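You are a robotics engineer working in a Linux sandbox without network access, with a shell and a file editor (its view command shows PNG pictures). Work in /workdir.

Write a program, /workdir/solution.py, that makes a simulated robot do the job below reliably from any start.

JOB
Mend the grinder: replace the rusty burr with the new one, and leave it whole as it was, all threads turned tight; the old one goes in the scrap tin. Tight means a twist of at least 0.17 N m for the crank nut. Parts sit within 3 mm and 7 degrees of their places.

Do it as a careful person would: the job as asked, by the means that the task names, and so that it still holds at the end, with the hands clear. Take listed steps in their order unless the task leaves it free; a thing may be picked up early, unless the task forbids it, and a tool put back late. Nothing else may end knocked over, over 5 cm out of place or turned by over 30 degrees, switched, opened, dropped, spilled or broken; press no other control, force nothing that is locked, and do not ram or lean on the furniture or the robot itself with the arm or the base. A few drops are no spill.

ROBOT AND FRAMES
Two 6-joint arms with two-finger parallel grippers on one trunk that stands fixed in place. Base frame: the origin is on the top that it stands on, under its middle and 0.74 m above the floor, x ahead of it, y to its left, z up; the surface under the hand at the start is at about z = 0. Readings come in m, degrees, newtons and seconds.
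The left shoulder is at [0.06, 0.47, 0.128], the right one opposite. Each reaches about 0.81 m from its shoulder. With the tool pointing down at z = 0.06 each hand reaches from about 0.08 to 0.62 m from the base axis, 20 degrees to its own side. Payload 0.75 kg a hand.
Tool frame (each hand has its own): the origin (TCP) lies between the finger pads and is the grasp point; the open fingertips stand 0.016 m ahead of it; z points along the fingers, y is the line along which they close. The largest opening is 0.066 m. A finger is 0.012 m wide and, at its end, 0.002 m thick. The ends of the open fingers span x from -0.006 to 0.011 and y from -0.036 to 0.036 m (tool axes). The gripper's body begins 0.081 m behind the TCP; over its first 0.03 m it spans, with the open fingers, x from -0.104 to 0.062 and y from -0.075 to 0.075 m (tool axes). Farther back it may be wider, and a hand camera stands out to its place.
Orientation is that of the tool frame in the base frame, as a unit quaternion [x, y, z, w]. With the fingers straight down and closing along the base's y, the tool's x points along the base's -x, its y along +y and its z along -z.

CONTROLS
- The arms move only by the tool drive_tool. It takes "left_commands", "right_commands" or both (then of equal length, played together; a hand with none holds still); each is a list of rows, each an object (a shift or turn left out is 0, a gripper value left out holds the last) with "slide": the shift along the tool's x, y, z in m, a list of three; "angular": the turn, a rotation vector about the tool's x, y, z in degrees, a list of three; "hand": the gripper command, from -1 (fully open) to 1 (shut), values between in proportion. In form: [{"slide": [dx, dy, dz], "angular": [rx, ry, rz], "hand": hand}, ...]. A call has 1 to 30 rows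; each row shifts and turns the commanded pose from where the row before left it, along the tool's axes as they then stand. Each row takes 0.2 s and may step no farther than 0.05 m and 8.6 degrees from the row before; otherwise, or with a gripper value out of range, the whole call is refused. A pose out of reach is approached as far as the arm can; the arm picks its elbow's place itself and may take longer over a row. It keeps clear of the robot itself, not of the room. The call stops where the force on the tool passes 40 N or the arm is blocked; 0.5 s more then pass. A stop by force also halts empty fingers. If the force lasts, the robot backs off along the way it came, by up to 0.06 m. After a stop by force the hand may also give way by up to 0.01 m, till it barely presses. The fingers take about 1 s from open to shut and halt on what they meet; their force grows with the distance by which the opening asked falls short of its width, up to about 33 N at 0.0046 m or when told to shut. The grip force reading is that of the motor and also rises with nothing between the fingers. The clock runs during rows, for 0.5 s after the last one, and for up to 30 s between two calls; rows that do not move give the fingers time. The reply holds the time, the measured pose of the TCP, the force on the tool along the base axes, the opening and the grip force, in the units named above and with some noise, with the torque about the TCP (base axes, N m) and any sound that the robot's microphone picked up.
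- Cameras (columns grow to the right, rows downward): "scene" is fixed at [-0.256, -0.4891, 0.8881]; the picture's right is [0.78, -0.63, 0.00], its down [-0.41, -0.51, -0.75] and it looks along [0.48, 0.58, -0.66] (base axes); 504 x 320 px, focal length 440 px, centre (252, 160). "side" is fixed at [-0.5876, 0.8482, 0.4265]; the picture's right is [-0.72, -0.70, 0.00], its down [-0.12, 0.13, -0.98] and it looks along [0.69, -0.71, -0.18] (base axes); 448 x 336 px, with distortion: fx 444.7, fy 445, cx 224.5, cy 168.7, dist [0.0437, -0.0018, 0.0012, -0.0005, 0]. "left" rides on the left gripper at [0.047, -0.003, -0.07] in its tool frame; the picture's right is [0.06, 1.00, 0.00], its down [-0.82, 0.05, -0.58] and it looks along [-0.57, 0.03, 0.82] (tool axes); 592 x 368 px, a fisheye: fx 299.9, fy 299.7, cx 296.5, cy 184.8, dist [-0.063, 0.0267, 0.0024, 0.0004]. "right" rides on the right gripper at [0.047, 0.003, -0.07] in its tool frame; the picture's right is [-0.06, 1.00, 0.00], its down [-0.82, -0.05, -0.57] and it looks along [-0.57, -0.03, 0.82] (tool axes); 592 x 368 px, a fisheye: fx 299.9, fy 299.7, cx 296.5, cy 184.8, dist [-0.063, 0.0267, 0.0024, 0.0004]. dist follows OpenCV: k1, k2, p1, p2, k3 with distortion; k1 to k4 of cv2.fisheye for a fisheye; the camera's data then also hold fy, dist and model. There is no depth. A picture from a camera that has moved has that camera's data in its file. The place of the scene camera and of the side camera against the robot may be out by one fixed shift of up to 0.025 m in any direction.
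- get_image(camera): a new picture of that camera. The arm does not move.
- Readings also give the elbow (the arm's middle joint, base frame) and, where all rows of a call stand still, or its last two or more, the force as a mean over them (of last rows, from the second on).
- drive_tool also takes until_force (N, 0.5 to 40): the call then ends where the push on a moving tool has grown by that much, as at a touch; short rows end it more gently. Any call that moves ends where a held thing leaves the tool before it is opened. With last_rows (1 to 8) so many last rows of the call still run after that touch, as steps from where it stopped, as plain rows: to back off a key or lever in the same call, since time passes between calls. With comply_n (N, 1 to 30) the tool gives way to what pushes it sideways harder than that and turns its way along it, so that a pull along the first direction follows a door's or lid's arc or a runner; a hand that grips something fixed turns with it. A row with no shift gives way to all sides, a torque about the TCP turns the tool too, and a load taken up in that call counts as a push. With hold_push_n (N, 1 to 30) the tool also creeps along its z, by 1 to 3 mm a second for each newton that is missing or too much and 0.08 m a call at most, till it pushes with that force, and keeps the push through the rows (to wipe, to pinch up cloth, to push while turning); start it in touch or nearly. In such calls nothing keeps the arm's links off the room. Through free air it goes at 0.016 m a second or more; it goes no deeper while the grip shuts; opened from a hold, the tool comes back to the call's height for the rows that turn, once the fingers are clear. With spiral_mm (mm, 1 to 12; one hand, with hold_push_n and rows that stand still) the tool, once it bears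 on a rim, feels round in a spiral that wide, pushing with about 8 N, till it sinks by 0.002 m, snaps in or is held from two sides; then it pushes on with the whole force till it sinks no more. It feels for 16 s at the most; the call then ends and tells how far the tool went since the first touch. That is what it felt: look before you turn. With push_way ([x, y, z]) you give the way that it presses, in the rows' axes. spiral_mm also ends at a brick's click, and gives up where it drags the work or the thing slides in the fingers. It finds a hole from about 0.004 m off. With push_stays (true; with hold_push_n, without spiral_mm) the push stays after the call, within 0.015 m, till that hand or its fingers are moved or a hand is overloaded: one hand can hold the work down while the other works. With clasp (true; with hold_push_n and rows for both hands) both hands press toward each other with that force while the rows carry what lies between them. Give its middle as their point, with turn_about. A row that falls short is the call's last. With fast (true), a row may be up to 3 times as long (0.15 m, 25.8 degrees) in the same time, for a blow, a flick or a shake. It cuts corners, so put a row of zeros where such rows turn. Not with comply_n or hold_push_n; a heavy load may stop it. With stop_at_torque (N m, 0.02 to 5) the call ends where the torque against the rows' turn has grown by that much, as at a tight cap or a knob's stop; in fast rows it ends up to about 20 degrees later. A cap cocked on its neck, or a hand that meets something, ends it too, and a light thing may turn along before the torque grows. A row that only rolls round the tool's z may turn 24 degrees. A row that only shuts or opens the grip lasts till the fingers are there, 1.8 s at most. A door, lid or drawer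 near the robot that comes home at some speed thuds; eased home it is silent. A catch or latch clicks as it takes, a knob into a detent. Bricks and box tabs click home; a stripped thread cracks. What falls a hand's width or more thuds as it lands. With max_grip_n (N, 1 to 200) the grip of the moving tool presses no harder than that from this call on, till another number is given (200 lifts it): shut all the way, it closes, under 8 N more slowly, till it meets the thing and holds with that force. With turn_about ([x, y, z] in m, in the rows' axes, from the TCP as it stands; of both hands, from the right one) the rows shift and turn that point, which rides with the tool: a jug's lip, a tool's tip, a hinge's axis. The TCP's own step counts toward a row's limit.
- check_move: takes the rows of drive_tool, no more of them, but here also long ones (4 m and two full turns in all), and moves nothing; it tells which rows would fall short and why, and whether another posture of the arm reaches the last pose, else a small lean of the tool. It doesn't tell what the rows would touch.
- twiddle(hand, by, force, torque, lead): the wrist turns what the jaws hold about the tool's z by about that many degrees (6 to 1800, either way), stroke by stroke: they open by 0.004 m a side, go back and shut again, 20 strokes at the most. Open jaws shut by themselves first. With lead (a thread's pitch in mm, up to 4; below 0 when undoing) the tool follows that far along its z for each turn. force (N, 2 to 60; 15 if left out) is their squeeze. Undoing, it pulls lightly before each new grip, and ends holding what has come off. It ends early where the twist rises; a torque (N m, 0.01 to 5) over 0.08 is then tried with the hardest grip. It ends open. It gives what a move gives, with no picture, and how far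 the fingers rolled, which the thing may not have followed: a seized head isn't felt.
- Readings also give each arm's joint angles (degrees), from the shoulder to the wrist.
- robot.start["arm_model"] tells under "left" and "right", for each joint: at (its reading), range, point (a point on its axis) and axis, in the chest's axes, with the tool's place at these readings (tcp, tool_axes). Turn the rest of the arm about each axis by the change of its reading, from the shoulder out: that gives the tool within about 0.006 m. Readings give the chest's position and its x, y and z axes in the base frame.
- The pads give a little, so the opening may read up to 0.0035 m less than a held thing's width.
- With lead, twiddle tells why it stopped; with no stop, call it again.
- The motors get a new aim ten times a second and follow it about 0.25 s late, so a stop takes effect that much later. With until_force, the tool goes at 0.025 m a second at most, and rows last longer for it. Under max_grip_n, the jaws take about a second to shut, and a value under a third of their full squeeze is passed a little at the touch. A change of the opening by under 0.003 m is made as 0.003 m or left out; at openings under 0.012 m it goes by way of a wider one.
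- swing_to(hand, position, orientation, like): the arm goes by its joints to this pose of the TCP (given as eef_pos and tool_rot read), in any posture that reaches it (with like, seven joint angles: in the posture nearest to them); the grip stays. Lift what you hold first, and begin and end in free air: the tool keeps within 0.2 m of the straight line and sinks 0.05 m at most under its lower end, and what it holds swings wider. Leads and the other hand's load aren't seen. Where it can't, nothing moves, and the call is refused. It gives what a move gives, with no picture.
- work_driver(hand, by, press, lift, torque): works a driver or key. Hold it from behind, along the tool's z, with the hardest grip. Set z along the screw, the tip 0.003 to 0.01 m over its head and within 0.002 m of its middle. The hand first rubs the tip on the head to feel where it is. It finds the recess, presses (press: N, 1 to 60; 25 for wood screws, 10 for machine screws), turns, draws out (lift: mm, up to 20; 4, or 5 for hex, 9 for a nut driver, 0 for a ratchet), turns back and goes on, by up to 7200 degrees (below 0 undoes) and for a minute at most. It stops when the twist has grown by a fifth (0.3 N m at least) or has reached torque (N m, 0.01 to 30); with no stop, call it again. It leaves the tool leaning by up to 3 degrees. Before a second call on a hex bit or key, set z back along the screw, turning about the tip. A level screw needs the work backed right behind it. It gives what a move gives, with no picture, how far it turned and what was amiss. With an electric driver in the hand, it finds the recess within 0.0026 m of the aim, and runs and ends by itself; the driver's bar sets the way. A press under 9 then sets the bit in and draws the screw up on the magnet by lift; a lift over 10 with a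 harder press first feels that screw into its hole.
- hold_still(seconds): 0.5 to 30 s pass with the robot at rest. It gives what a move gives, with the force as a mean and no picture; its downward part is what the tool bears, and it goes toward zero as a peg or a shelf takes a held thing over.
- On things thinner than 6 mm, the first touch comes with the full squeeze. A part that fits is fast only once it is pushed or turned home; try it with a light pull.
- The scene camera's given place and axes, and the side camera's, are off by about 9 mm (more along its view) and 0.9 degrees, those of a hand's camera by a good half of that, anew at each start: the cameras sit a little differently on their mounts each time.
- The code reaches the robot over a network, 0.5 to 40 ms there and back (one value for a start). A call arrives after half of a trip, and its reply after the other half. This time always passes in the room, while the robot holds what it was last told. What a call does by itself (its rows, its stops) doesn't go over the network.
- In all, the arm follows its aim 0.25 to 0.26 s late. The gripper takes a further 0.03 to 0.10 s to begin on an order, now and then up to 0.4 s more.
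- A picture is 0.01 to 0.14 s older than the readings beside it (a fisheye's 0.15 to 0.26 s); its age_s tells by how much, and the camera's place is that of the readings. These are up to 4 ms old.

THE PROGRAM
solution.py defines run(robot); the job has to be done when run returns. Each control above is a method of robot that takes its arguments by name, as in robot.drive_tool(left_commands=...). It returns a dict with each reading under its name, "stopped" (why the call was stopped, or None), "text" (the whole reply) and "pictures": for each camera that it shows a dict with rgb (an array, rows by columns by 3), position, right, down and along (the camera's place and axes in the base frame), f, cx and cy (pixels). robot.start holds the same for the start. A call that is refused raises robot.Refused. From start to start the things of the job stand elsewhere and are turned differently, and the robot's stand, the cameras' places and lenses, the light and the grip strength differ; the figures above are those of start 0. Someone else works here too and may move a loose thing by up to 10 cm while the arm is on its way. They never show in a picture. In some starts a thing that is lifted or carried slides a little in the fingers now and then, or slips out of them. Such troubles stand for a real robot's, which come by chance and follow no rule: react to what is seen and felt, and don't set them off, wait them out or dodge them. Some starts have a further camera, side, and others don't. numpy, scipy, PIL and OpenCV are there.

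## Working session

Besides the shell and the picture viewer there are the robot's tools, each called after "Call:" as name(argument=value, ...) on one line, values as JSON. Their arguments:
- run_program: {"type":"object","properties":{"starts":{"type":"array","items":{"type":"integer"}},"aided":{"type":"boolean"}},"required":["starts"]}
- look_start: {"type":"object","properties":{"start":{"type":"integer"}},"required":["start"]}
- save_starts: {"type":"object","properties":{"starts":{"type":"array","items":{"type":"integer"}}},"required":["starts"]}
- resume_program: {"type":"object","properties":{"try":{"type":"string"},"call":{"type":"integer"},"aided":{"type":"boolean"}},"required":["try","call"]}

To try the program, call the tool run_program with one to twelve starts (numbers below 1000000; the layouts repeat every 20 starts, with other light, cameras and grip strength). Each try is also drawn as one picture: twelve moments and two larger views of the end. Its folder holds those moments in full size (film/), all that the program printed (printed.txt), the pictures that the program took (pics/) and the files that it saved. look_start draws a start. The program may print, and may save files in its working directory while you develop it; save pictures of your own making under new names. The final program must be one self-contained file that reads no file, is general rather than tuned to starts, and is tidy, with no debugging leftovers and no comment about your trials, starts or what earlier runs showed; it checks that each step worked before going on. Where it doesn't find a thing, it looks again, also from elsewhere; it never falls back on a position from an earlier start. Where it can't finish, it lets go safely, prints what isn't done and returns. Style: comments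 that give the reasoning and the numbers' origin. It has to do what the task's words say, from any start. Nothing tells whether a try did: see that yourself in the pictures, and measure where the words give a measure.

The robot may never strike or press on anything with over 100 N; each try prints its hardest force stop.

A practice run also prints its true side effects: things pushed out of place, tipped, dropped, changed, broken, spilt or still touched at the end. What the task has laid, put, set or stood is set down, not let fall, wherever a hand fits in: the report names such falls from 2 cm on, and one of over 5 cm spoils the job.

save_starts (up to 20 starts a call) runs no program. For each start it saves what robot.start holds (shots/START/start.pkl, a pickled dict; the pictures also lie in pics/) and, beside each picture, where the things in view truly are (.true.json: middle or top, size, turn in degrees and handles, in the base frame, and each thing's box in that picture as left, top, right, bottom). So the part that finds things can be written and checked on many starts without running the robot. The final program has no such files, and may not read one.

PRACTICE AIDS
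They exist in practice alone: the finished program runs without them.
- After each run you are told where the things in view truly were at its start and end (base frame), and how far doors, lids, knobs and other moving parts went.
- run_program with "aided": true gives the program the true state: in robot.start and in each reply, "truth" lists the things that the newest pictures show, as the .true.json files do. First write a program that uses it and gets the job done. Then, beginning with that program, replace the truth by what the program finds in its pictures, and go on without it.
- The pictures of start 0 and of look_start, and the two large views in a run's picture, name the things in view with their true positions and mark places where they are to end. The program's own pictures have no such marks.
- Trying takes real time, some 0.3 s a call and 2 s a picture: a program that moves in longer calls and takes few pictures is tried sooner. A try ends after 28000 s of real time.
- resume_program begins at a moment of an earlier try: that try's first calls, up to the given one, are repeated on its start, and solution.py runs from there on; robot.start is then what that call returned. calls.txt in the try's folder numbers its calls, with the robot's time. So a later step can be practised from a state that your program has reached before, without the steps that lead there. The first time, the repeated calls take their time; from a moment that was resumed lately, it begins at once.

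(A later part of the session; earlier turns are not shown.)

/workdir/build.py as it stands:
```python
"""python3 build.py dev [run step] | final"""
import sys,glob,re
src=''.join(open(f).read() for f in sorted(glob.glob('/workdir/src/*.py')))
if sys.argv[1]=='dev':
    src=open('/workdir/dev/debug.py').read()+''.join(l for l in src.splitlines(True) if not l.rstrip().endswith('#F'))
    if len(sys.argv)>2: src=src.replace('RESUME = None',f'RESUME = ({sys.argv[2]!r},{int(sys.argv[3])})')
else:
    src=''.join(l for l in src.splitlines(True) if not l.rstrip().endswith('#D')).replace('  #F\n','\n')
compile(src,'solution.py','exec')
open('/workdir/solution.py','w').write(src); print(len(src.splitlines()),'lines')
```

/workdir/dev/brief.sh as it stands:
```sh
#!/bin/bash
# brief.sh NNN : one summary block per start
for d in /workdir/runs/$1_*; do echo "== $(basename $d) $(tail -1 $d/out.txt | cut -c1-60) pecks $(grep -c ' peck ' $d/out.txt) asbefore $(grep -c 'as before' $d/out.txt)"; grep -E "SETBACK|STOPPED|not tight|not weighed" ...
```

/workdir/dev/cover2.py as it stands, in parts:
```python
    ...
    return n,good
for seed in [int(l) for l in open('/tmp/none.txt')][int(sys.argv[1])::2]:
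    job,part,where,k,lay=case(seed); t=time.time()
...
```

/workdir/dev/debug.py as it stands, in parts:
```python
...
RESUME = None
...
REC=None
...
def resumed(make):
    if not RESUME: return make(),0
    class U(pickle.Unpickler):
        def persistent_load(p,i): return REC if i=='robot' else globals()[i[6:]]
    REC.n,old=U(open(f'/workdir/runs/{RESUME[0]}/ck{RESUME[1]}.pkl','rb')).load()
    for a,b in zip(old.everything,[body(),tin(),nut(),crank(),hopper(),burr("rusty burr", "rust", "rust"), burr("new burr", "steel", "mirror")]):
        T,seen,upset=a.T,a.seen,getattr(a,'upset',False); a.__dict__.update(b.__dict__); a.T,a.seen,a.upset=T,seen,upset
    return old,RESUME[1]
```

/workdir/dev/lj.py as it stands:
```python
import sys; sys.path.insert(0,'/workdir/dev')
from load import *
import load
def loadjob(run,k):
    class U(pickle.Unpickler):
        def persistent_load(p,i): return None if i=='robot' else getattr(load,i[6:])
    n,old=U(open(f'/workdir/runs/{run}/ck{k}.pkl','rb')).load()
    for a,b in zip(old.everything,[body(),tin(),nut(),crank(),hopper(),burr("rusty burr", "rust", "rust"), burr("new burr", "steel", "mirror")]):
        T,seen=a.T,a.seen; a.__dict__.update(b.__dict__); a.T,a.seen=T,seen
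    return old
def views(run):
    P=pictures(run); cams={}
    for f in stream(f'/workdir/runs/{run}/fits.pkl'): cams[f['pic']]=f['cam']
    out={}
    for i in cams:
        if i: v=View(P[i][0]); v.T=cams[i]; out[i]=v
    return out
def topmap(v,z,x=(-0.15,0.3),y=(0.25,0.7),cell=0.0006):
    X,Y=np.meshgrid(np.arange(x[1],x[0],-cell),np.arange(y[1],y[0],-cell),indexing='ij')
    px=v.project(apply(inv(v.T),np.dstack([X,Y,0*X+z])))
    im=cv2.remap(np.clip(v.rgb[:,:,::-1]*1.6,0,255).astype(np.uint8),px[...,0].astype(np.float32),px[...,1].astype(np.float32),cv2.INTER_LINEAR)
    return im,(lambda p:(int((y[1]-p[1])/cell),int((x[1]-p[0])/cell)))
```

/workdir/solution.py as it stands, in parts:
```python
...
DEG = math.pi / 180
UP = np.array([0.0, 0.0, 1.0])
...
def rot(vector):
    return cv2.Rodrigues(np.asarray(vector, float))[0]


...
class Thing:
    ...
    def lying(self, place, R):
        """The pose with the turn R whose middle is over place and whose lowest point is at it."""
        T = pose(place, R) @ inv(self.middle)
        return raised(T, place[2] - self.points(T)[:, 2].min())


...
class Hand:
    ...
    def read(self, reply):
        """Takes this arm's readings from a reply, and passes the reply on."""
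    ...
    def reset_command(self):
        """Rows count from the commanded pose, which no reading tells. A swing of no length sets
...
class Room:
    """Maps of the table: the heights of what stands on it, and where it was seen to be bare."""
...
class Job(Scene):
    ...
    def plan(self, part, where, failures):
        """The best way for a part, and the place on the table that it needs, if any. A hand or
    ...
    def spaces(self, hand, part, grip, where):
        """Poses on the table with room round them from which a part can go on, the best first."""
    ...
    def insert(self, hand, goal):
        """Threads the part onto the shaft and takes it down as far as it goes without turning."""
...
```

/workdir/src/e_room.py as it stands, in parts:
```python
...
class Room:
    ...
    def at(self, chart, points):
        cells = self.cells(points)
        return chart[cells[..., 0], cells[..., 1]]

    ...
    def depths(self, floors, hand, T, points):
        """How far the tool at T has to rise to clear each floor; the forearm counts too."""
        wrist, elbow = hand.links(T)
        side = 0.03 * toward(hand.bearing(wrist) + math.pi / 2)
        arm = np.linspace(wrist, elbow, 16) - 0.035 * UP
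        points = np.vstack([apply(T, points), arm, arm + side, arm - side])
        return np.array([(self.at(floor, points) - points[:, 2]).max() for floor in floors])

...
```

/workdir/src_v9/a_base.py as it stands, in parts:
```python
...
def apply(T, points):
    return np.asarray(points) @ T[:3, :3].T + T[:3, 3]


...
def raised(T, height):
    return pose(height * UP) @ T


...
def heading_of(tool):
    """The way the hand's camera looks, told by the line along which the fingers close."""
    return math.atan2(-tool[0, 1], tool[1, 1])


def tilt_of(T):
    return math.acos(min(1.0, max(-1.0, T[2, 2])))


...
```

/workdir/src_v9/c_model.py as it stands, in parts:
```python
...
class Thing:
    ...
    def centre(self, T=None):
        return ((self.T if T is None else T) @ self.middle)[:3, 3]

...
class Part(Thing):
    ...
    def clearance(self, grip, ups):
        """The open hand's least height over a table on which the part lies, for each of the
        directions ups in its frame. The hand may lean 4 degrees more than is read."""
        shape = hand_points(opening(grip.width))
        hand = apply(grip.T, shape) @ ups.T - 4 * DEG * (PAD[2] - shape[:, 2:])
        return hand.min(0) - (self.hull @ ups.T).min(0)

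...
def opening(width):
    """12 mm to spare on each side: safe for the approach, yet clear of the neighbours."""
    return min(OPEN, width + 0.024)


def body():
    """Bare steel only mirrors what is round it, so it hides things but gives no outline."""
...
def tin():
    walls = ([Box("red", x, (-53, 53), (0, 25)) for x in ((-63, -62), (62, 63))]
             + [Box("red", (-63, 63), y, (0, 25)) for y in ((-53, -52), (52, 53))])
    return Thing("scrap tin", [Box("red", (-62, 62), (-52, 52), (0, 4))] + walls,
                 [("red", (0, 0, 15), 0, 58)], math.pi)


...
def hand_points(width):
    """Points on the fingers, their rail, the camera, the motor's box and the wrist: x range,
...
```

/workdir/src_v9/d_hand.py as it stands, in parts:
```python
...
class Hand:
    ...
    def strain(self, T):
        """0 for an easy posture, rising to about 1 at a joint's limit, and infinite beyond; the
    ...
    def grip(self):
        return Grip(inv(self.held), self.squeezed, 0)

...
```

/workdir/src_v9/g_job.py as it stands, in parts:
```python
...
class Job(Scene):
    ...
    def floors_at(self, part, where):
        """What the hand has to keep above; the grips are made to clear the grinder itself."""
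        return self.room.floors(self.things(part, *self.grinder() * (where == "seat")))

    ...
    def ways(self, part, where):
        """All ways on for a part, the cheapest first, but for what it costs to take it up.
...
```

```bash
cd /workdir && tail -5 runs/038_start103/calls.txt | cut -c1-150; python3 - <<'E'
s=open('dev/debug.py').read()
s=s.replace("    return old,RESUME[1]\n","""    old.room.robot=Room([h.shoulder for h in old.hands]).robot
    if RESUME[2:]:
        getattr(old,RESUME[2]).upset=True
        for h in old.hands: h.read(REC.start); h.reset_command()
    return old,RESUME[1]
""")
open('dev/debug.py','w').write(s)
s=open('build.py').read()
s=s.replace("f'RESUME = ({sys.argv[2]!r},{int(sys.argv[3])})'","f'RESUME = {(sys.argv[2],int(sys.argv[3]),*sys.argv[4:])}'")
open('build.py','w').write(s)
E
python3 build.py dev 038_start103 5 new; grep -n "^RESUME" solution.py
cat > /tmp/t.py <<'E'
import sys; sys.path.insert(0,'/workdir/dev')
from lj import *
job=loadjob('038_start103',5); job.room.robot=Room([h.shoulder for h in job.hands]).robot
job.parking=lambda hand,part,grip,where: next((P for _,P in job.spaces(hand,part,grip,where)),None)
p=job.new; p.T=p.lying(np.array([0.0843,0.0014,0]),rot(90*DEG*UP)@rot([0,math.pi,0])); print(p.T)
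print(job.plan(p,'seat',Counter())[1])
E
python3 /tmp/t.py
```

```text
259 425.7 s drive_tool
260 430.0 s drive_tool
261 431.0 s hold_still
262 431.0 s get_image
263 437.4 s drive_tool
2240 lines
5:RESUME = ('038_start103', 5, 'new')
[[-0.   -1.    0.    0.08]
 [-1.    0.    0.    0.  ]
 [-0.    0.   -1.    0.12]
 [ 0.    0.    0.    1.  ]]Traceback (most recent call last):
  File "/tmp/t.py", line 6, in <module>
    print(job.plan(p,'seat',Counter())[1])
          ~~~~~~~~^^^^^^^^^^^^^^^^^^^^
  File "core", line 1792, in plan
load.Trouble: neither hand can move the new burr from where it lies
```

```bash
cd /workdir && cat > /tmp/t.py <<'E'
import sys; sys.path.insert(0,'/workdir/dev')
from lj import *
job=loadjob('038_start103',5); job.room.robot=Room([h.shoulder for h in job.hands]).robot
p=job.new; p.T=p.lying(np.array([0.0843,0.0014,0]),rot(90*DEG*UP)@rot([0,math.pi,0]))
floors=job.floors_at(p,'table'); print(job.body.T[:3,3],job.tin.centre())
out=[]
for w in job.ways(p,'seat'):
    T=p.T@w.grip.T
    if T[2,2]>-0.3 or p.clearance(w.grip,p.T[2:3,:3])<0: continue
    st=max(w.hand.strain(T),w.hand.strain(raised(T,.03)))
    pts=apply(T,hand_points(opening(w.grip.width))); d=job.room.at(floors[0],pts)-pts[:,2]
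    out.append((round(job.room.depths(floors,w.hand,T,hand_points(opening(w.grip.width)))[0],3),w.hand.side,round(heading_of(T)/DEG),round(180-tilt_of(T)/DEG),round(st,2),round(w.cost,1),pts[d.argmax()],hand_points(opening(w.grip.width))[d.argmax()]*1000))
for o in sorted(out,key=lambda o:o[0])[:25]: print(*o)
import cover2
E
sed -i 's/^for seed in \[int(l)/for seed in [] if __name__!="__main__" else [int(l)/' dev/cover2.py; echo "print(cover2.grabs(job,p),cover2.shoves(job,p,'seat'))" >> /tmp/t.py; python3 /tmp/t.py
```

```text
[0.19 0.1  0.  ] [ 0.12 -0.2   0.01]
0.028 left 180 15 0.17 15.8 [ 0.01 -0.01  0.14] [-104.   15.  -94.]
0.028 right 180 15 0.17 15.8 [ 0.01 -0.01  0.14] [-104.   15.  -94.]
0.029 left -30 15 0.04 15.8 [0.14 0.04 0.07] [-11.33  65.   -52.  ]
0.029 right -30 15 0.16 15.8 [0.14 0.04 0.07] [-11.33  65.   -52.  ]
0.031 left -30 45 0.29 12.0 [0.15 0.04 0.07] [ 20.  65. -52.]
0.031 right -30 45 0.07 12.0 [0.15 0.04 0.07] [ 20.  65. -52.]
0.032 left 150 30 0.29 16.5 [0.15 0.04 0.07] [  4.33 -65.   -52.  ]
0.032 right 150 30 0.15 16.5 [0.15 0.04 0.07] [  4.33 -65.   -52.  ]
0.032 left -30 30 0.04 16.5 [0.15 0.04 0.07] [  4.33  65.   -52.  ]
0.032 right -30 30 0.11 16.5 [0.15 0.04 0.07] [  4.33  65.   -52.  ]
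0.032 left 150 45 0.49 17.6 [0.18 0.04 0.07] [  9.33 -80.   -72.  ]
0.032 right 150 45 0.21 17.6 [0.18 0.04 0.07] [  9.33 -80.   -72.  ]
0.033 left 0 15 0.09 15.8 [0.13 0.05 0.07] [-27.  49. -52.]
0.033 right 0 15 0.09 15.8 [0.13 0.05 0.07] [-27.  49. -52.]
0.04 left 180 30 0.21 16.5 [0.13 0.05 0.06] [ 20. -49. -52.]
0.04 right 180 30 0.21 16.5 [0.13 0.05 0.06] [ 20. -49. -52.]
0.049 left 0 30 0.06 16.5 [0.23 0.05 0.05] [-104.   45.  -94.]
0.049 right 0 30 0.06 16.5 [0.23 0.05 0.05] [-104.   45.  -94.]
0.054 left 180 45 0.24 17.6 [0.14 0.07 0.05] [ 20. -65. -52.]
0.054 right 180 45 0.24 17.6 [0.14 0.07 0.05] [ 20. -65. -52.]
0.058 left -150 30 0.15 16.5 [0.15 0.07 0.04] [ 66. -22. -58.]
0.058 right -150 30 0.28 16.5 [0.15 0.07 0.04] [ 66. -22. -58.]
0.061 left 30 0 0.21 15.6 [ 0.02 -0.01  0.08] [ 66.  22. -58.]
0.061 right 30 0 0.05 15.6 [ 0.02 -0.01  0.08] [ 66.  22. -58.]
0.061 left 0 0 0.12 15.6 [ 0.02 -0.02  0.08] [ 66. -22. -58.]
0 (0, 0)
```

```bash
cd /workdir && python3 build.py dev && grep -n "^RESUME" solution.py
```

```text
2240 lines
5:RESUME = None
```

Call:
run_program(starts=[120,121,122,123,124,125,126,127,128,129,130,131])

```text
start 120: the program ran to its end; ended at 920 s after 653 calls; force stops 0; side effects: none; picture: runs/039_start120/film.png
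truly, at the start (base frame, m): new burr middle [0.186, 0.257, 0.011], turned 46.0 degrees; grinder hopper middle [0.245, 0.1, 0.138], turned -90.0 degrees; grinder crank middle [0.245, 0.058, 0.189], turned -90.0 degrees; crank nut middle [0.245, 0.1, 0.188], turned -90.0 degrees; rusty burr middle [0.245, 0.1, 0.108], turned -90.0 degrees; scrap tin top [0.239, -0.068, 0.004], turned 89.0 degrees; grinder drawer middle [0.227, 0.1, 0.028], slid to 0.0 (shut 0.0, open 0.065); leaflet middle [0.469, 0.013, 0.133], turned -97.0 degrees
truly, at the end (base frame, m): new burr middle [0.245, 0.101, 0.108], turned 92.0 degrees; grinder hopper middle [0.246, 0.1, 0.138], turned -91.0 degrees; grinder crank middle [0.245, 0.058, 0.189], turned -91.0 degrees; crank nut middle [0.245, 0.1, 0.189], turned -65.0 degrees; rusty burr middle [0.242, -0.071, 0.015], turned -30.0 degrees; scrap tin top [0.239, -0.068, 0.004], turned 89.0 degrees
truly, parts that move: grinder drawer slides from 0 (shut) to 65 (open) mm: 0 at the start, 0 to 0 on the way, 0 at the end
The grinder is mended; its crank nut is turned to 0.29 N m.

start 121: the program ran to its end; ended at 819 s after 545 calls; force stops 0; side effects: none; picture: runs/039_start121/film.png
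truly, at the start (base frame, m): new burr middle [0.094, 0.205, 0.011], turned 87.0 degrees; grinder hopper middle [0.245, 0.1, 0.138], turned -90.0 degrees; grinder crank middle [0.245, 0.058, 0.189], turned -90.0 degrees; crank nut middle [0.245, 0.1, 0.188], turned -90.0 degrees; rusty burr middle [0.245, 0.1, 0.108], turned -90.0 degrees; scrap tin top [0.185, -0.201, 0.004], turned -82.0 degrees; grinder drawer middle [0.227, 0.1, 0.028], slid to 0.0 (shut 0.0, open 0.065); leaflet middle [0.522, 0.113, 0.133], turned -80.0 degrees; scrap tin middle [0.185, -0.201, 0.013], turned -82.0 degrees
truly, at the end (base frame, m): new burr middle [0.245, 0.1, 0.108], turned 90.0 degrees; grinder hopper middle [0.245, 0.1, 0.138], turned -90.0 degrees; grinder crank middle [0.245, 0.058, 0.189], turned -90.0 degrees; crank nut middle [0.245, 0.1, 0.189], turned -6.0 degrees; rusty burr middle [0.186, -0.198, 0.015], turned -121.0 degrees; scrap tin top [0.185, -0.201, 0.004], turned -82.0 degrees; scrap tin middle [0.185, -0.201, 0.013], turned -82.0 degrees
truly, parts that move: grinder drawer slides from 0 (shut) to 65 (open) mm: 0 at the start, 0 to 0 on the way, 0 at the end
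The grinder is mended; its crank nut is turned to 0.33 N m.

start 122: the program ran to its end; ended at 818 s after 521 calls; force stops 0; side effects: none; picture: runs/039_start122/film.png
truly, at the start (base frame, m): new burr middle [0.257, 0.276, 0.011], turned 43.0 degrees; grinder hopper middle [0.195, 0.0, 0.138], turned -90.0 degrees; grinder crank middle [0.195, -0.042, 0.189], turned -90.0 degrees; crank nut middle [0.195, 0.0, 0.188], turned -90.0 degrees; rusty burr middle [0.195, 0.0, 0.108], turned -90.0 degrees; scrap tin top [0.273, -0.288, 0.004], turned -51.0 degrees; grinder drawer middle [0.177, 0.0, 0.028], slid to 0.0 (shut 0.0, open 0.065); scrap tin middle [0.273, -0.288, 0.013], turned -51.0 degrees; leaflet middle [0.536, -0.053, 0.133], turned -96.0 degrees
truly, at the end (base frame, m): new burr middle [0.195, -0.001, 0.108], turned 90.0 degrees; grinder hopper middle [0.195, 0.0, 0.138], turned -91.0 degrees; grinder crank middle [0.195, -0.042, 0.189], turned -90.0 degrees; crank nut middle [0.195, 0.0, 0.189], turned -23.0 degrees; rusty burr middle [0.271, -0.286, 0.015], turned -149.0 degrees; scrap tin top [0.273, -0.288, 0.004], turned -51.0 degrees; scrap tin middle [0.273, -0.288, 0.013], turned -51.0 degrees
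truly, parts that move: grinder drawer slides from 0 (shut) to 65 (open) mm: 0 at the start, 0 to 0 on the way, 0 at the end
The grinder is mended; its crank nut is turned to 0.34 N m.

start 123: the program ran to its end; ended at 854 s after 562 calls; force stops 0; side effects: none; picture: runs/039_start123/film.png
truly, at the start (base frame, m): new burr middle [0.124, -0.052, 0.011], turned -66.0 degrees; grinder hopper middle [0.195, 0.1, 0.138], turned -90.0 degrees; grinder crank middle [0.195, 0.058, 0.189], turned -90.0 degrees; crank nut middle [0.195, 0.1, 0.188], turned -90.0 degrees; rusty burr middle [0.195, 0.1, 0.108], turned -90.0 degrees; scrap tin top [0.121, -0.204, 0.004], turned -119.0 degrees; scrap tin middle [0.121, -0.204, 0.013], turned -119.0 degrees
truly, at the end (base frame, m): new burr middle [0.195, 0.101, 0.108], turned -90.0 degrees; grinder hopper middle [0.194, 0.1, 0.138], turned -89.0 degrees; grinder crank middle [0.195, 0.058, 0.189], turned -91.0 degrees; crank nut middle [0.195, 0.1, 0.189], turned -5.0 degrees; rusty burr middle [0.121, -0.202, 0.015], turned -91.0 degrees; scrap tin top [0.121, -0.204, 0.004], turned -119.0 degrees; scrap tin middle [0.121, -0.204, 0.013], turned -119.0 degrees
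truly, parts that move: grinder drawer slides from 0 (shut) to 65 (open) mm: 0 at the start, 0 to 0 on the way, 0 at the end
Trying again: the hopper does not lie as it did.
The grinder is mended; its crank nut is turned to 0.27 N m.

start 124: the program ran to its end; ended at 389 s after 181 calls; force stops 0; side effects: none; picture: runs/039_start124/film.png
truly, at the start (base frame, m): new burr middle [0.196, 0.165, 0.011], turned -137.0 degrees; grinder hopper middle [0.245, 0.0, 0.138], turned -90.0 degrees; grinder crank middle [0.245, -0.042, 0.189], turned -90.0 degrees; crank nut middle [0.245, 0.0, 0.188], turned -90.0 degrees; rusty burr middle [0.245, 0.0, 0.108], turned -90.0 degrees; scrap tin top [0.132, -0.24, 0.004], turned -128.0 degrees; grinder drawer middle [0.227, 0.0, 0.028], slid to 0.0 (shut 0.0, open 0.065); scrap tin middle [0.132, -0.24, 0.013], turned -128.0 degrees; leaflet middle [0.551, 0.066, 0.133], turned -92.0 degrees
truly, at the end (base frame, m): new burr middle [0.196, 0.165, 0.011], turned -137.0 degrees; grinder hopper middle [0.245, 0.0, 0.138], turned -90.0 degrees; grinder crank middle [0.245, -0.043, 0.187], turned -90.0 degrees; crank nut middle [0.261, -0.002, 0.128], turned 67.0 degrees; rusty burr middle [0.245, 0.0, 0.108], turned -90.0 degrees; scrap tin top [0.132, -0.24, 0.004], turned -128.0 degrees; scrap tin middle [0.132, -0.24, 0.013], turned -128.0 degrees
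truly, parts that move: grinder drawer slides from 0 (shut) to 65 (open) mm: 0 at the start, 0 to 0 on the way, 0 at the end
Trying again: the crank nut slipped out of the fingers.
Stopped: the crank nut is not to be found. Not done: take the crank nut off; take the crank off; take the hopper off; put the rusty burr in the tin; seat the new burr; put the hopper back; put the crank back; screw the crank nut tight; see that all is in its place.

start 125: the program ran to its end; ended at 1106 s after 861 calls; force stops 0; side effects: none; picture: runs/039_start125/film.png
truly, at the start (base frame, m): new burr middle [0.359, 0.216, 0.011], turned 31.0 degrees; grinder hopper middle [0.295, 0.05, 0.138], turned -90.0 degrees; grinder crank middle [0.295, 0.008, 0.189], turned -90.0 degrees; crank nut middle [0.295, 0.05, 0.188], turned -90.0 degrees; rusty burr middle [0.295, 0.05, 0.108], turned -90.0 degrees; scrap tin top [0.41, -0.21, 0.004], turned -73.0 degrees; scrap tin middle [0.41, -0.21, 0.013], turned -73.0 degrees
truly, at the end (base frame, m): new burr middle [0.295, 0.05, 0.108], turned -89.0 degrees; grinder hopper middle [0.296, 0.05, 0.138], turned -90.0 degrees; grinder crank middle [0.295, 0.008, 0.189], turned -90.0 degrees; crank nut middle [0.295, 0.05, 0.189], turned -106.0 degrees; rusty burr middle [0.409, -0.206, 0.015], turned -120.0 degrees; scrap tin top [0.41, -0.21, 0.004], turned -73.0 degrees; scrap tin middle [0.41, -0.21, 0.013], turned -73.0 degrees
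truly, parts that move: grinder drawer slides from 0 (shut) to 65 (open) mm: 0 at the start, 0 to 0 on the way, 0 at the end
Trying again: the hopper does not go on.
Trying again: the crank nut does not lie as it did.
The grinder is mended; its crank nut is turned to 0.27 N m.

start 126: the program ran to its end; ended at 871 s after 554 calls; force stops 0; side effects: none; picture: runs/039_start126/film.png
truly, at the start (base frame, m): new burr middle [0.165, 0.362, 0.011], turned -178.0 degrees; grinder hopper middle [0.195, 0.05, 0.138], turned -90.0 degrees; grinder crank middle [0.195, 0.008, 0.189], turned -90.0 degrees; crank nut middle [0.195, 0.05, 0.188], turned -90.0 degrees; rusty burr middle [0.195, 0.05, 0.108], turned -90.0 degrees; scrap tin top [0.136, -0.172, 0.004], turned -53.0 degrees; leaflet middle [0.435, 0.114, 0.133], turned -94.0 degrees; grinder drawer middle [0.177, 0.05, 0.028], slid to 0.0 (shut 0.0, open 0.065)
truly, at the end (base frame, m): new burr middle [0.195, 0.05, 0.108], turned 90.0 degrees; grinder hopper middle [0.195, 0.049, 0.138], turned -90.0 degrees; grinder crank middle [0.195, 0.008, 0.189], turned -90.0 degrees; crank nut middle [0.195, 0.05, 0.189], turned -2.0 degrees; rusty burr middle [0.137, -0.173, 0.015], turned -120.0 degrees; scrap tin top [0.136, -0.172, 0.004], turned -53.0 degrees
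truly, parts that move: grinder drawer slides from 0 (shut) to 65 (open) mm: 0 at the start, 0 to 0 on the way, 0 at the end
The grinder is mended; its crank nut is turned to 0.27 N m.

start 127: the program ran to its end; ended at 854 s after 545 calls; force stops 0; side effects: none; picture: runs/039_start127/film.png
truly, at the start (base frame, m): new burr middle [0.385, 0.011, 0.011], turned -174.0 degrees; grinder hopper middle [0.245, -0.05, 0.138], turned -90.0 degrees; grinder crank middle [0.245, -0.092, 0.189], turned -90.0 degrees; crank nut middle [0.245, -0.05, 0.188], turned -90.0 degrees; rusty burr middle [0.245, -0.05, 0.108], turned -90.0 degrees; scrap tin top [0.388, -0.254, 0.004], turned -89.0 degrees; scrap tin middle [0.388, -0.254, 0.013], turned -89.0 degrees; grinder drawer middle [0.227, -0.05, 0.028], slid to 0.0 (shut 0.0, open 0.065)
truly, at the end (base frame, m): new burr middle [0.246, -0.051, 0.108], turned -89.0 degrees; grinder hopper middle [0.246, -0.05, 0.138], turned -90.0 degrees; grinder crank middle [0.245, -0.092, 0.189], turned -90.0 degrees; crank nut middle [0.245, -0.05, 0.189], turned -23.0 degrees; rusty burr middle [0.391, -0.252, 0.015], turned -150.0 degrees; scrap tin top [0.388, -0.254, 0.004], turned -89.0 degrees; scrap tin middle [0.388, -0.254, 0.013], turned -89.0 degrees
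truly, parts that move: grinder drawer slides from 0 (shut) to 65 (open) mm: 0 at the start, 0 to 0 on the way, 0 at the end
The grinder is mended; its crank nut is turned to 0.28 N m.

start 128: the program ran to its end; ended at 1115 s after 763 calls; force stops 0; side effects: none; picture: runs/039_start128/film.png
truly, at the start (base frame, m): new burr middle [0.279, 0.257, 0.011], turned 103.0 degrees; grinder hopper middle [0.295, 0.1, 0.138], turned -90.0 degrees; grinder crank middle [0.295, 0.058, 0.189], turned -90.0 degrees; crank nut middle [0.295, 0.1, 0.188], turned -90.0 degrees; rusty burr middle [0.295, 0.1, 0.108], turned -90.0 degrees; scrap tin top [0.186, -0.209, 0.004], turned -67.0 degrees; grinder drawer middle [0.277, 0.1, 0.028], slid to 0.0 (shut 0.0, open 0.065); leaflet middle [0.516, 0.11, 0.133], turned -88.0 degrees; scrap tin middle [0.186, -0.209, 0.013], turned -67.0 degrees
truly, at the end (base frame, m): new burr middle [0.295, 0.101, 0.108], turned 92.0 degrees; grinder hopper middle [0.295, 0.1, 0.138], turned -88.0 degrees; grinder crank middle [0.294, 0.058, 0.189], turned -91.0 degrees; crank nut middle [0.295, 0.1, 0.189], turned -16.0 degrees; rusty burr middle [0.186, -0.208, 0.015], turned -119.0 degrees; scrap tin top [0.186, -0.209, 0.004], turned -67.0 degrees; scrap tin middle [0.186, -0.209, 0.013], turned -67.0 degrees
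truly, parts that move: grinder drawer slides from 0 (shut) to 65 (open) mm: 0 at the start, 0 to 0 on the way, 0 at the end
Trying again: the new burr slipped out of the fingers.
Trying again: the new burr does not lie as it did.
Trying again: the new burr slipped out of the fingers.
The grinder is mended; its crank nut is turned to 0.28 N m.

start 129: the program ran to its end; ended at 978 s after 636 calls; force stops 0; side effects: none; picture: runs/039_start129/film.png
truly, at the start (base frame, m): new burr middle [0.225, 0.262, 0.011], turned 99.0 degrees; grinder hopper middle [0.245, 0.0, 0.138], turned -90.0 degrees; grinder crank middle [0.245, -0.042, 0.189], turned -90.0 degrees; crank nut middle [0.245, 0.0, 0.188], turned -90.0 degrees; rusty burr middle [0.245, 0.0, 0.108], turned -90.0 degrees; scrap tin top [0.32, -0.222, 0.004], turned -79.0 degrees; scrap tin middle [0.32, -0.222, 0.013], turned -79.0 degrees
truly, at the end (base frame, m): new burr middle [0.245, 0.001, 0.108], turned 90.0 degrees; grinder hopper middle [0.245, 0.0, 0.138], turned -88.0 degrees; grinder crank middle [0.245, -0.042, 0.189], turned -90.0 degrees; crank nut middle [0.245, 0.0, 0.189], turned -18.0 degrees; rusty burr middle [0.32, -0.219, 0.015], turned -151.0 degrees; scrap tin top [0.32, -0.222, 0.004], turned -79.0 degrees; scrap tin middle [0.32, -0.222, 0.013], turned -79.0 degrees
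truly, parts that move: grinder drawer slides from 0 (shut) to 65 (open) mm: 0 at the start, 0 to 0 on the way, 0 at the end
Trying again: the crank slipped out of the fingers.
The grinder is mended; its crank nut is turned to 0.28 N m.

start 130: the program ran to its end; ended at 1024 s after 658 calls; force stops 0; side effects: none; picture: runs/039_start130/film.png
truly, at the start (base frame, m): new burr middle [0.238, 0.152, 0.011], turned -138.0 degrees; grinder hopper middle [0.245, 0.0, 0.138], turned -90.0 degrees; grinder crank middle [0.245, -0.042, 0.189], turned -90.0 degrees; crank nut middle [0.245, 0.0, 0.188], turned -90.0 degrees; rusty burr middle [0.245, 0.0, 0.108], turned -90.0 degrees; scrap tin top [0.344, -0.18, 0.004], turned -114.0 degrees; scrap tin middle [0.344, -0.18, 0.013], turned -114.0 degrees; grinder drawer middle [0.227, 0.0, 0.028], slid to 0.0 (shut 0.0, open 0.065)
truly, at the end (base frame, m): new burr middle [0.245, -0.001, 0.108], turned -89.0 degrees; grinder hopper middle [0.244, 0.0, 0.138], turned -90.0 degrees; grinder crank middle [0.244, -0.042, 0.189], turned -91.0 degrees; crank nut middle [0.245, 0.0, 0.189], turned -1.0 degrees; rusty burr middle [0.342, -0.179, 0.015], turned -120.0 degrees; scrap tin top [0.344, -0.18, 0.004], turned -114.0 degrees; scrap tin middle [0.344, -0.18, 0.013], turned -114.0 degrees
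truly, parts that move: grinder drawer slides from 0 (shut) to 65 (open) mm: 0 at the start, 0 to 0 on the way, 0 at the end
Trying again: the hopper slipped out of the fingers.
Trying again: the new burr slipped out of the fingers.
Trying again: the hopper slipped out of the fingers.
The grinder is mended; its crank nut is turned to 0.27 N m.

start 131: the program ran to its end; ended at 834 s after 539 calls; force stops 0; side effects: none; picture: runs/039_start131/film.png
truly, at the start (base frame, m): new burr middle [0.219, 0.198, 0.011], turned -88.0 degrees; grinder hopper middle [0.295, 0.05, 0.138], turned -90.0 degrees; grinder crank middle [0.295, 0.008, 0.189], turned -90.0 degrees; crank nut middle [0.295, 0.05, 0.188], turned -90.0 degrees; rusty burr middle [0.295, 0.05, 0.108], turned -90.0 degrees; scrap tin top [0.404, -0.145, 0.004], turned -123.0 degrees; leaflet middle [0.532, 0.181, 0.133], turned -99.0 degrees; grinder drawer middle [0.277, 0.05, 0.028], slid to 0.0 (shut 0.0, open 0.065)
truly, at the end (base frame, m): new burr middle [0.294, 0.049, 0.108], turned -90.0 degrees; grinder hopper middle [0.295, 0.05, 0.138], turned -90.0 degrees; grinder crank middle [0.295, 0.008, 0.189], turned -91.0 degrees; crank nut middle [0.295, 0.05, 0.189], turned -18.0 degrees; rusty burr middle [0.403, -0.145, 0.015], turned -60.0 degrees; scrap tin top [0.404, -0.145, 0.004], turned -123.0 degrees; leaflet middle [0.532, 0.181, 0.133], turned -99.0 degrees
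truly, parts that move: grinder drawer slides from 0 (shut) to 65 (open) mm: 0 at the start, 0 to 0 on the way, 0 at the end
The grinder is mended; its crank nut is turned to 0.27 N m.
```

```bash
cd /workdir && bash dev/brief.sh 039; grep -v "known\|blob" runs/039_start124/out.txt | cut -c1-170 | tail -32; cat dev/full.py | head -30
```

```text
== 039_start120 [653 p62 920s] END 0 920.4 pecks 10 asbefore 0
== 039_start121 [545 p62 819s] END 0 819.4 pecks 0 asbefore 0
[514 p57 780s]   not tight 0.1 [0.   0.21 0.22 0.24 0.22 0.19 0.17 0.14 0.1  0.04 0.12] 0.0234
== 039_start122 [521 p62 818s] END 0 817.8 pecks 0 asbefore 0
== 039_start123 [562 p64 854s] END 0 854.1 pecks 2 asbefore 0
[286 p42 472s] SETBACK the hopper does not lie as it did
[534 p59 817s]   not tight 0.14 [0.   0.05 0.09 0.11 0.12 0.14 0.15 0.2  0.22 0.22 0.27] 0.0232
== 039_start124 [181 p37 389s] END 9 388.9 pecks 0 asbefore 0
[99 p14 235s] SETBACK the crank nut slipped out of the fingers
[179 p37 381s] STOPPED the crank nut is not to be found
== 039_start125 [861 p73 1106s] END 0 1105.9 pecks 18 asbefore 1
[528 p45 673s] SETBACK the hopper does not go on
[695 p57 829s] SETBACK the crank nut does not lie as it did
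== 039_start126 [554 p68 871s] END 0 870.8 pecks 0 asbefore 0
== 039_start127 [545 p62 854s] END 0 853.8 pecks 1 asbefore 1
[516 p57 818s]   not tight 0.12 [0.   0.1  0.11 0.11 0.1  0.05 0.06 0.11 0.18 0.22 0.24] 0.0231
== 039_start128 [763 p91 1115s] END 0 1114.8 pecks 6 asbefore 1
[296 p45 492s] SETBACK the new burr slipped out of the fingers
[312 p49 520s] SETBACK the new burr does not lie as it did
[383 p62 634s] SETBACK the new burr slipped out of the fingers
== 039_start129 [636 p78 978s] END 0 978.1 pecks 1 asbefore 0
[382 p50 571s] SETBACK the crank slipped out of the fingers
== 039_start130 [658 p83 1024s] END 0 1024.4 pecks 1 asbefore 1
[177 p25 325s] SETBACK the hopper slipped out of the fingers
[284 p42 488s] SETBACK the new burr slipped out of the fingers
[402 p61 649s] SETBACK the hopper slipped out of the fingers
== 039_start131 [539 p65 834s] END 0 834.2 pecks 0 asbefore 0
[33 p10 59s] checkpoint 1 call 33
[33 p10 59s] plan crank nut table right 3.44 turn 75 lean 0 table 0
[37 p11 90s] parking crank nut [ 0.35 -0.16  0.01] 17 1.03 1.03
[41 p12 95s]   calibrate right [-3.04 -1.1  -0.14 -0.21  0.8   0.36] 0.85 248
[44 p13 98s]   calibrate right [ 0.57 -0.77  1.31 -0.83  0.3  -0.07] 0.87 178
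[47 p13 102s]   at grip [ 0.09  0.09 -0.71 -0.21  0.16 -0.13]
[51 p13 106s]   bite at 0.0 [ -0.16  -0.32 199.16] 0.0232
[52 p13 107s]   stroke 5 28 -0.15 0.0232
[53 p13 110s]   stroke 28 160 -0.1 0.0232
[58 p13 118s]   bite at 0.4 [ -0.01   0.16 199.97] 0.0238
[59 p13 127s]   stroke -160 160 -0.11 0.0238
[63 p13 134s]   bite at 1.3 [ -0.02   0.25 201.42] 0.0236
[64 p13 141s]   stroke -160 159 -0.11 0.0236
[68 p13 148s]   bite at 2.1 [ -0.02  -1.19 204.04] 0.0236
[69 p13 158s]   stroke -160 160 -0.12 0.0234
[74 p13 166s]   bite at 3.0 [ -0.13   1.93 204.46] 0.0238
[75 p13 175s]   stroke -160 160 -0.1 0.0238
[80 p13 183s]   bite at 3.9 [ -0.01  -1.19 202.53] 0.0234
[81 p13 193s]   stroke -160 160 -0.11 0.0232
[85 p13 199s]   bite at 4.8 [ -0.08  -1.1  204.88] 0.0236
[86 p13 209s]   stroke -160 159 -0.11 0.0236
[90 p13 216s]   bite at 5.7 [ -0.33  -0.39 207.07] 0.0236
[91 p13 226s]   stroke -160 159 -0.07 0.0236
[92 p13 227s]   pull 8.332389069713065 [ -5.4 -12.2  -6.3]
[96 p14 230s]   weigh crank nut [ 1.79 -0.13  1.05  0.09  1.54  0.09] 1.0 68
[97 p14 233s]   stopped: stopped in row 13 (right hand): the held thing left the tool; the commanded pose is now the measured one
[99 p14 235s] SETBACK the crank nut slipped out of the fingers
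[106 p15 249s]   calibrate right [-1.25  0.34 -1.07  0.2   0.5   0.16] 0.87 285
[108 p16 251s]   calibrate right [-0.05 -0.16  0.05  0.16  0.24 -0.03] 0.85 277
[111 p17 254s]   calibrate right [-0.04 -0.07 -0.09 -0.06  0.11  0.23] 0.87 288
[179 p37 381s] STOPPED the crank nut is not to be found
[181 p37 389s] END 9 388.9
"""full.py run:pics name : whole pictures with the best fit"""
import sys; sys.path.insert(0,'/workdir/dev')
from load import *
ims=[]; name=sys.argv[2]; s=float(sys.argv[3]) if len(sys.argv)>3 else 0.9
for spec in sys.argv[1].split('+'):
    run,idx=spec.split(':'); P=pictures(run); F=list(stream(f'/workdir/runs/{run}/fits.pkl'))
    for i in map(int,idx.split(',')):
        fs=[f for f in F if f['pic']==i and f['name']==name and len(f['px'])]
        v=View(P[i][0]); sets=[]; t=''
        if fs:
            f=max(fs,key=lambda f:f['count']*(1.5-0.5/max(f['share'],.01))); sets=[(f['px'][f['good']],(255,255,0)),(f['px'][~f['good']],(255,0,255))]; t=f"{f['share']:.2f}/{f['count']}"
        ims.append(draw(v,sets if len(sys.argv)<5 else [],s,text=f'{run[4:]} {i} {t}'))
grid(ims,int(1600//(592*s)),'/workdir/v/a.png')
```

```bash
cd /workdir && python3 dev/full.py 039_start124:14,15,16,17,18,19 "crank nut" 0.9 none
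```

```text
(no output)
```

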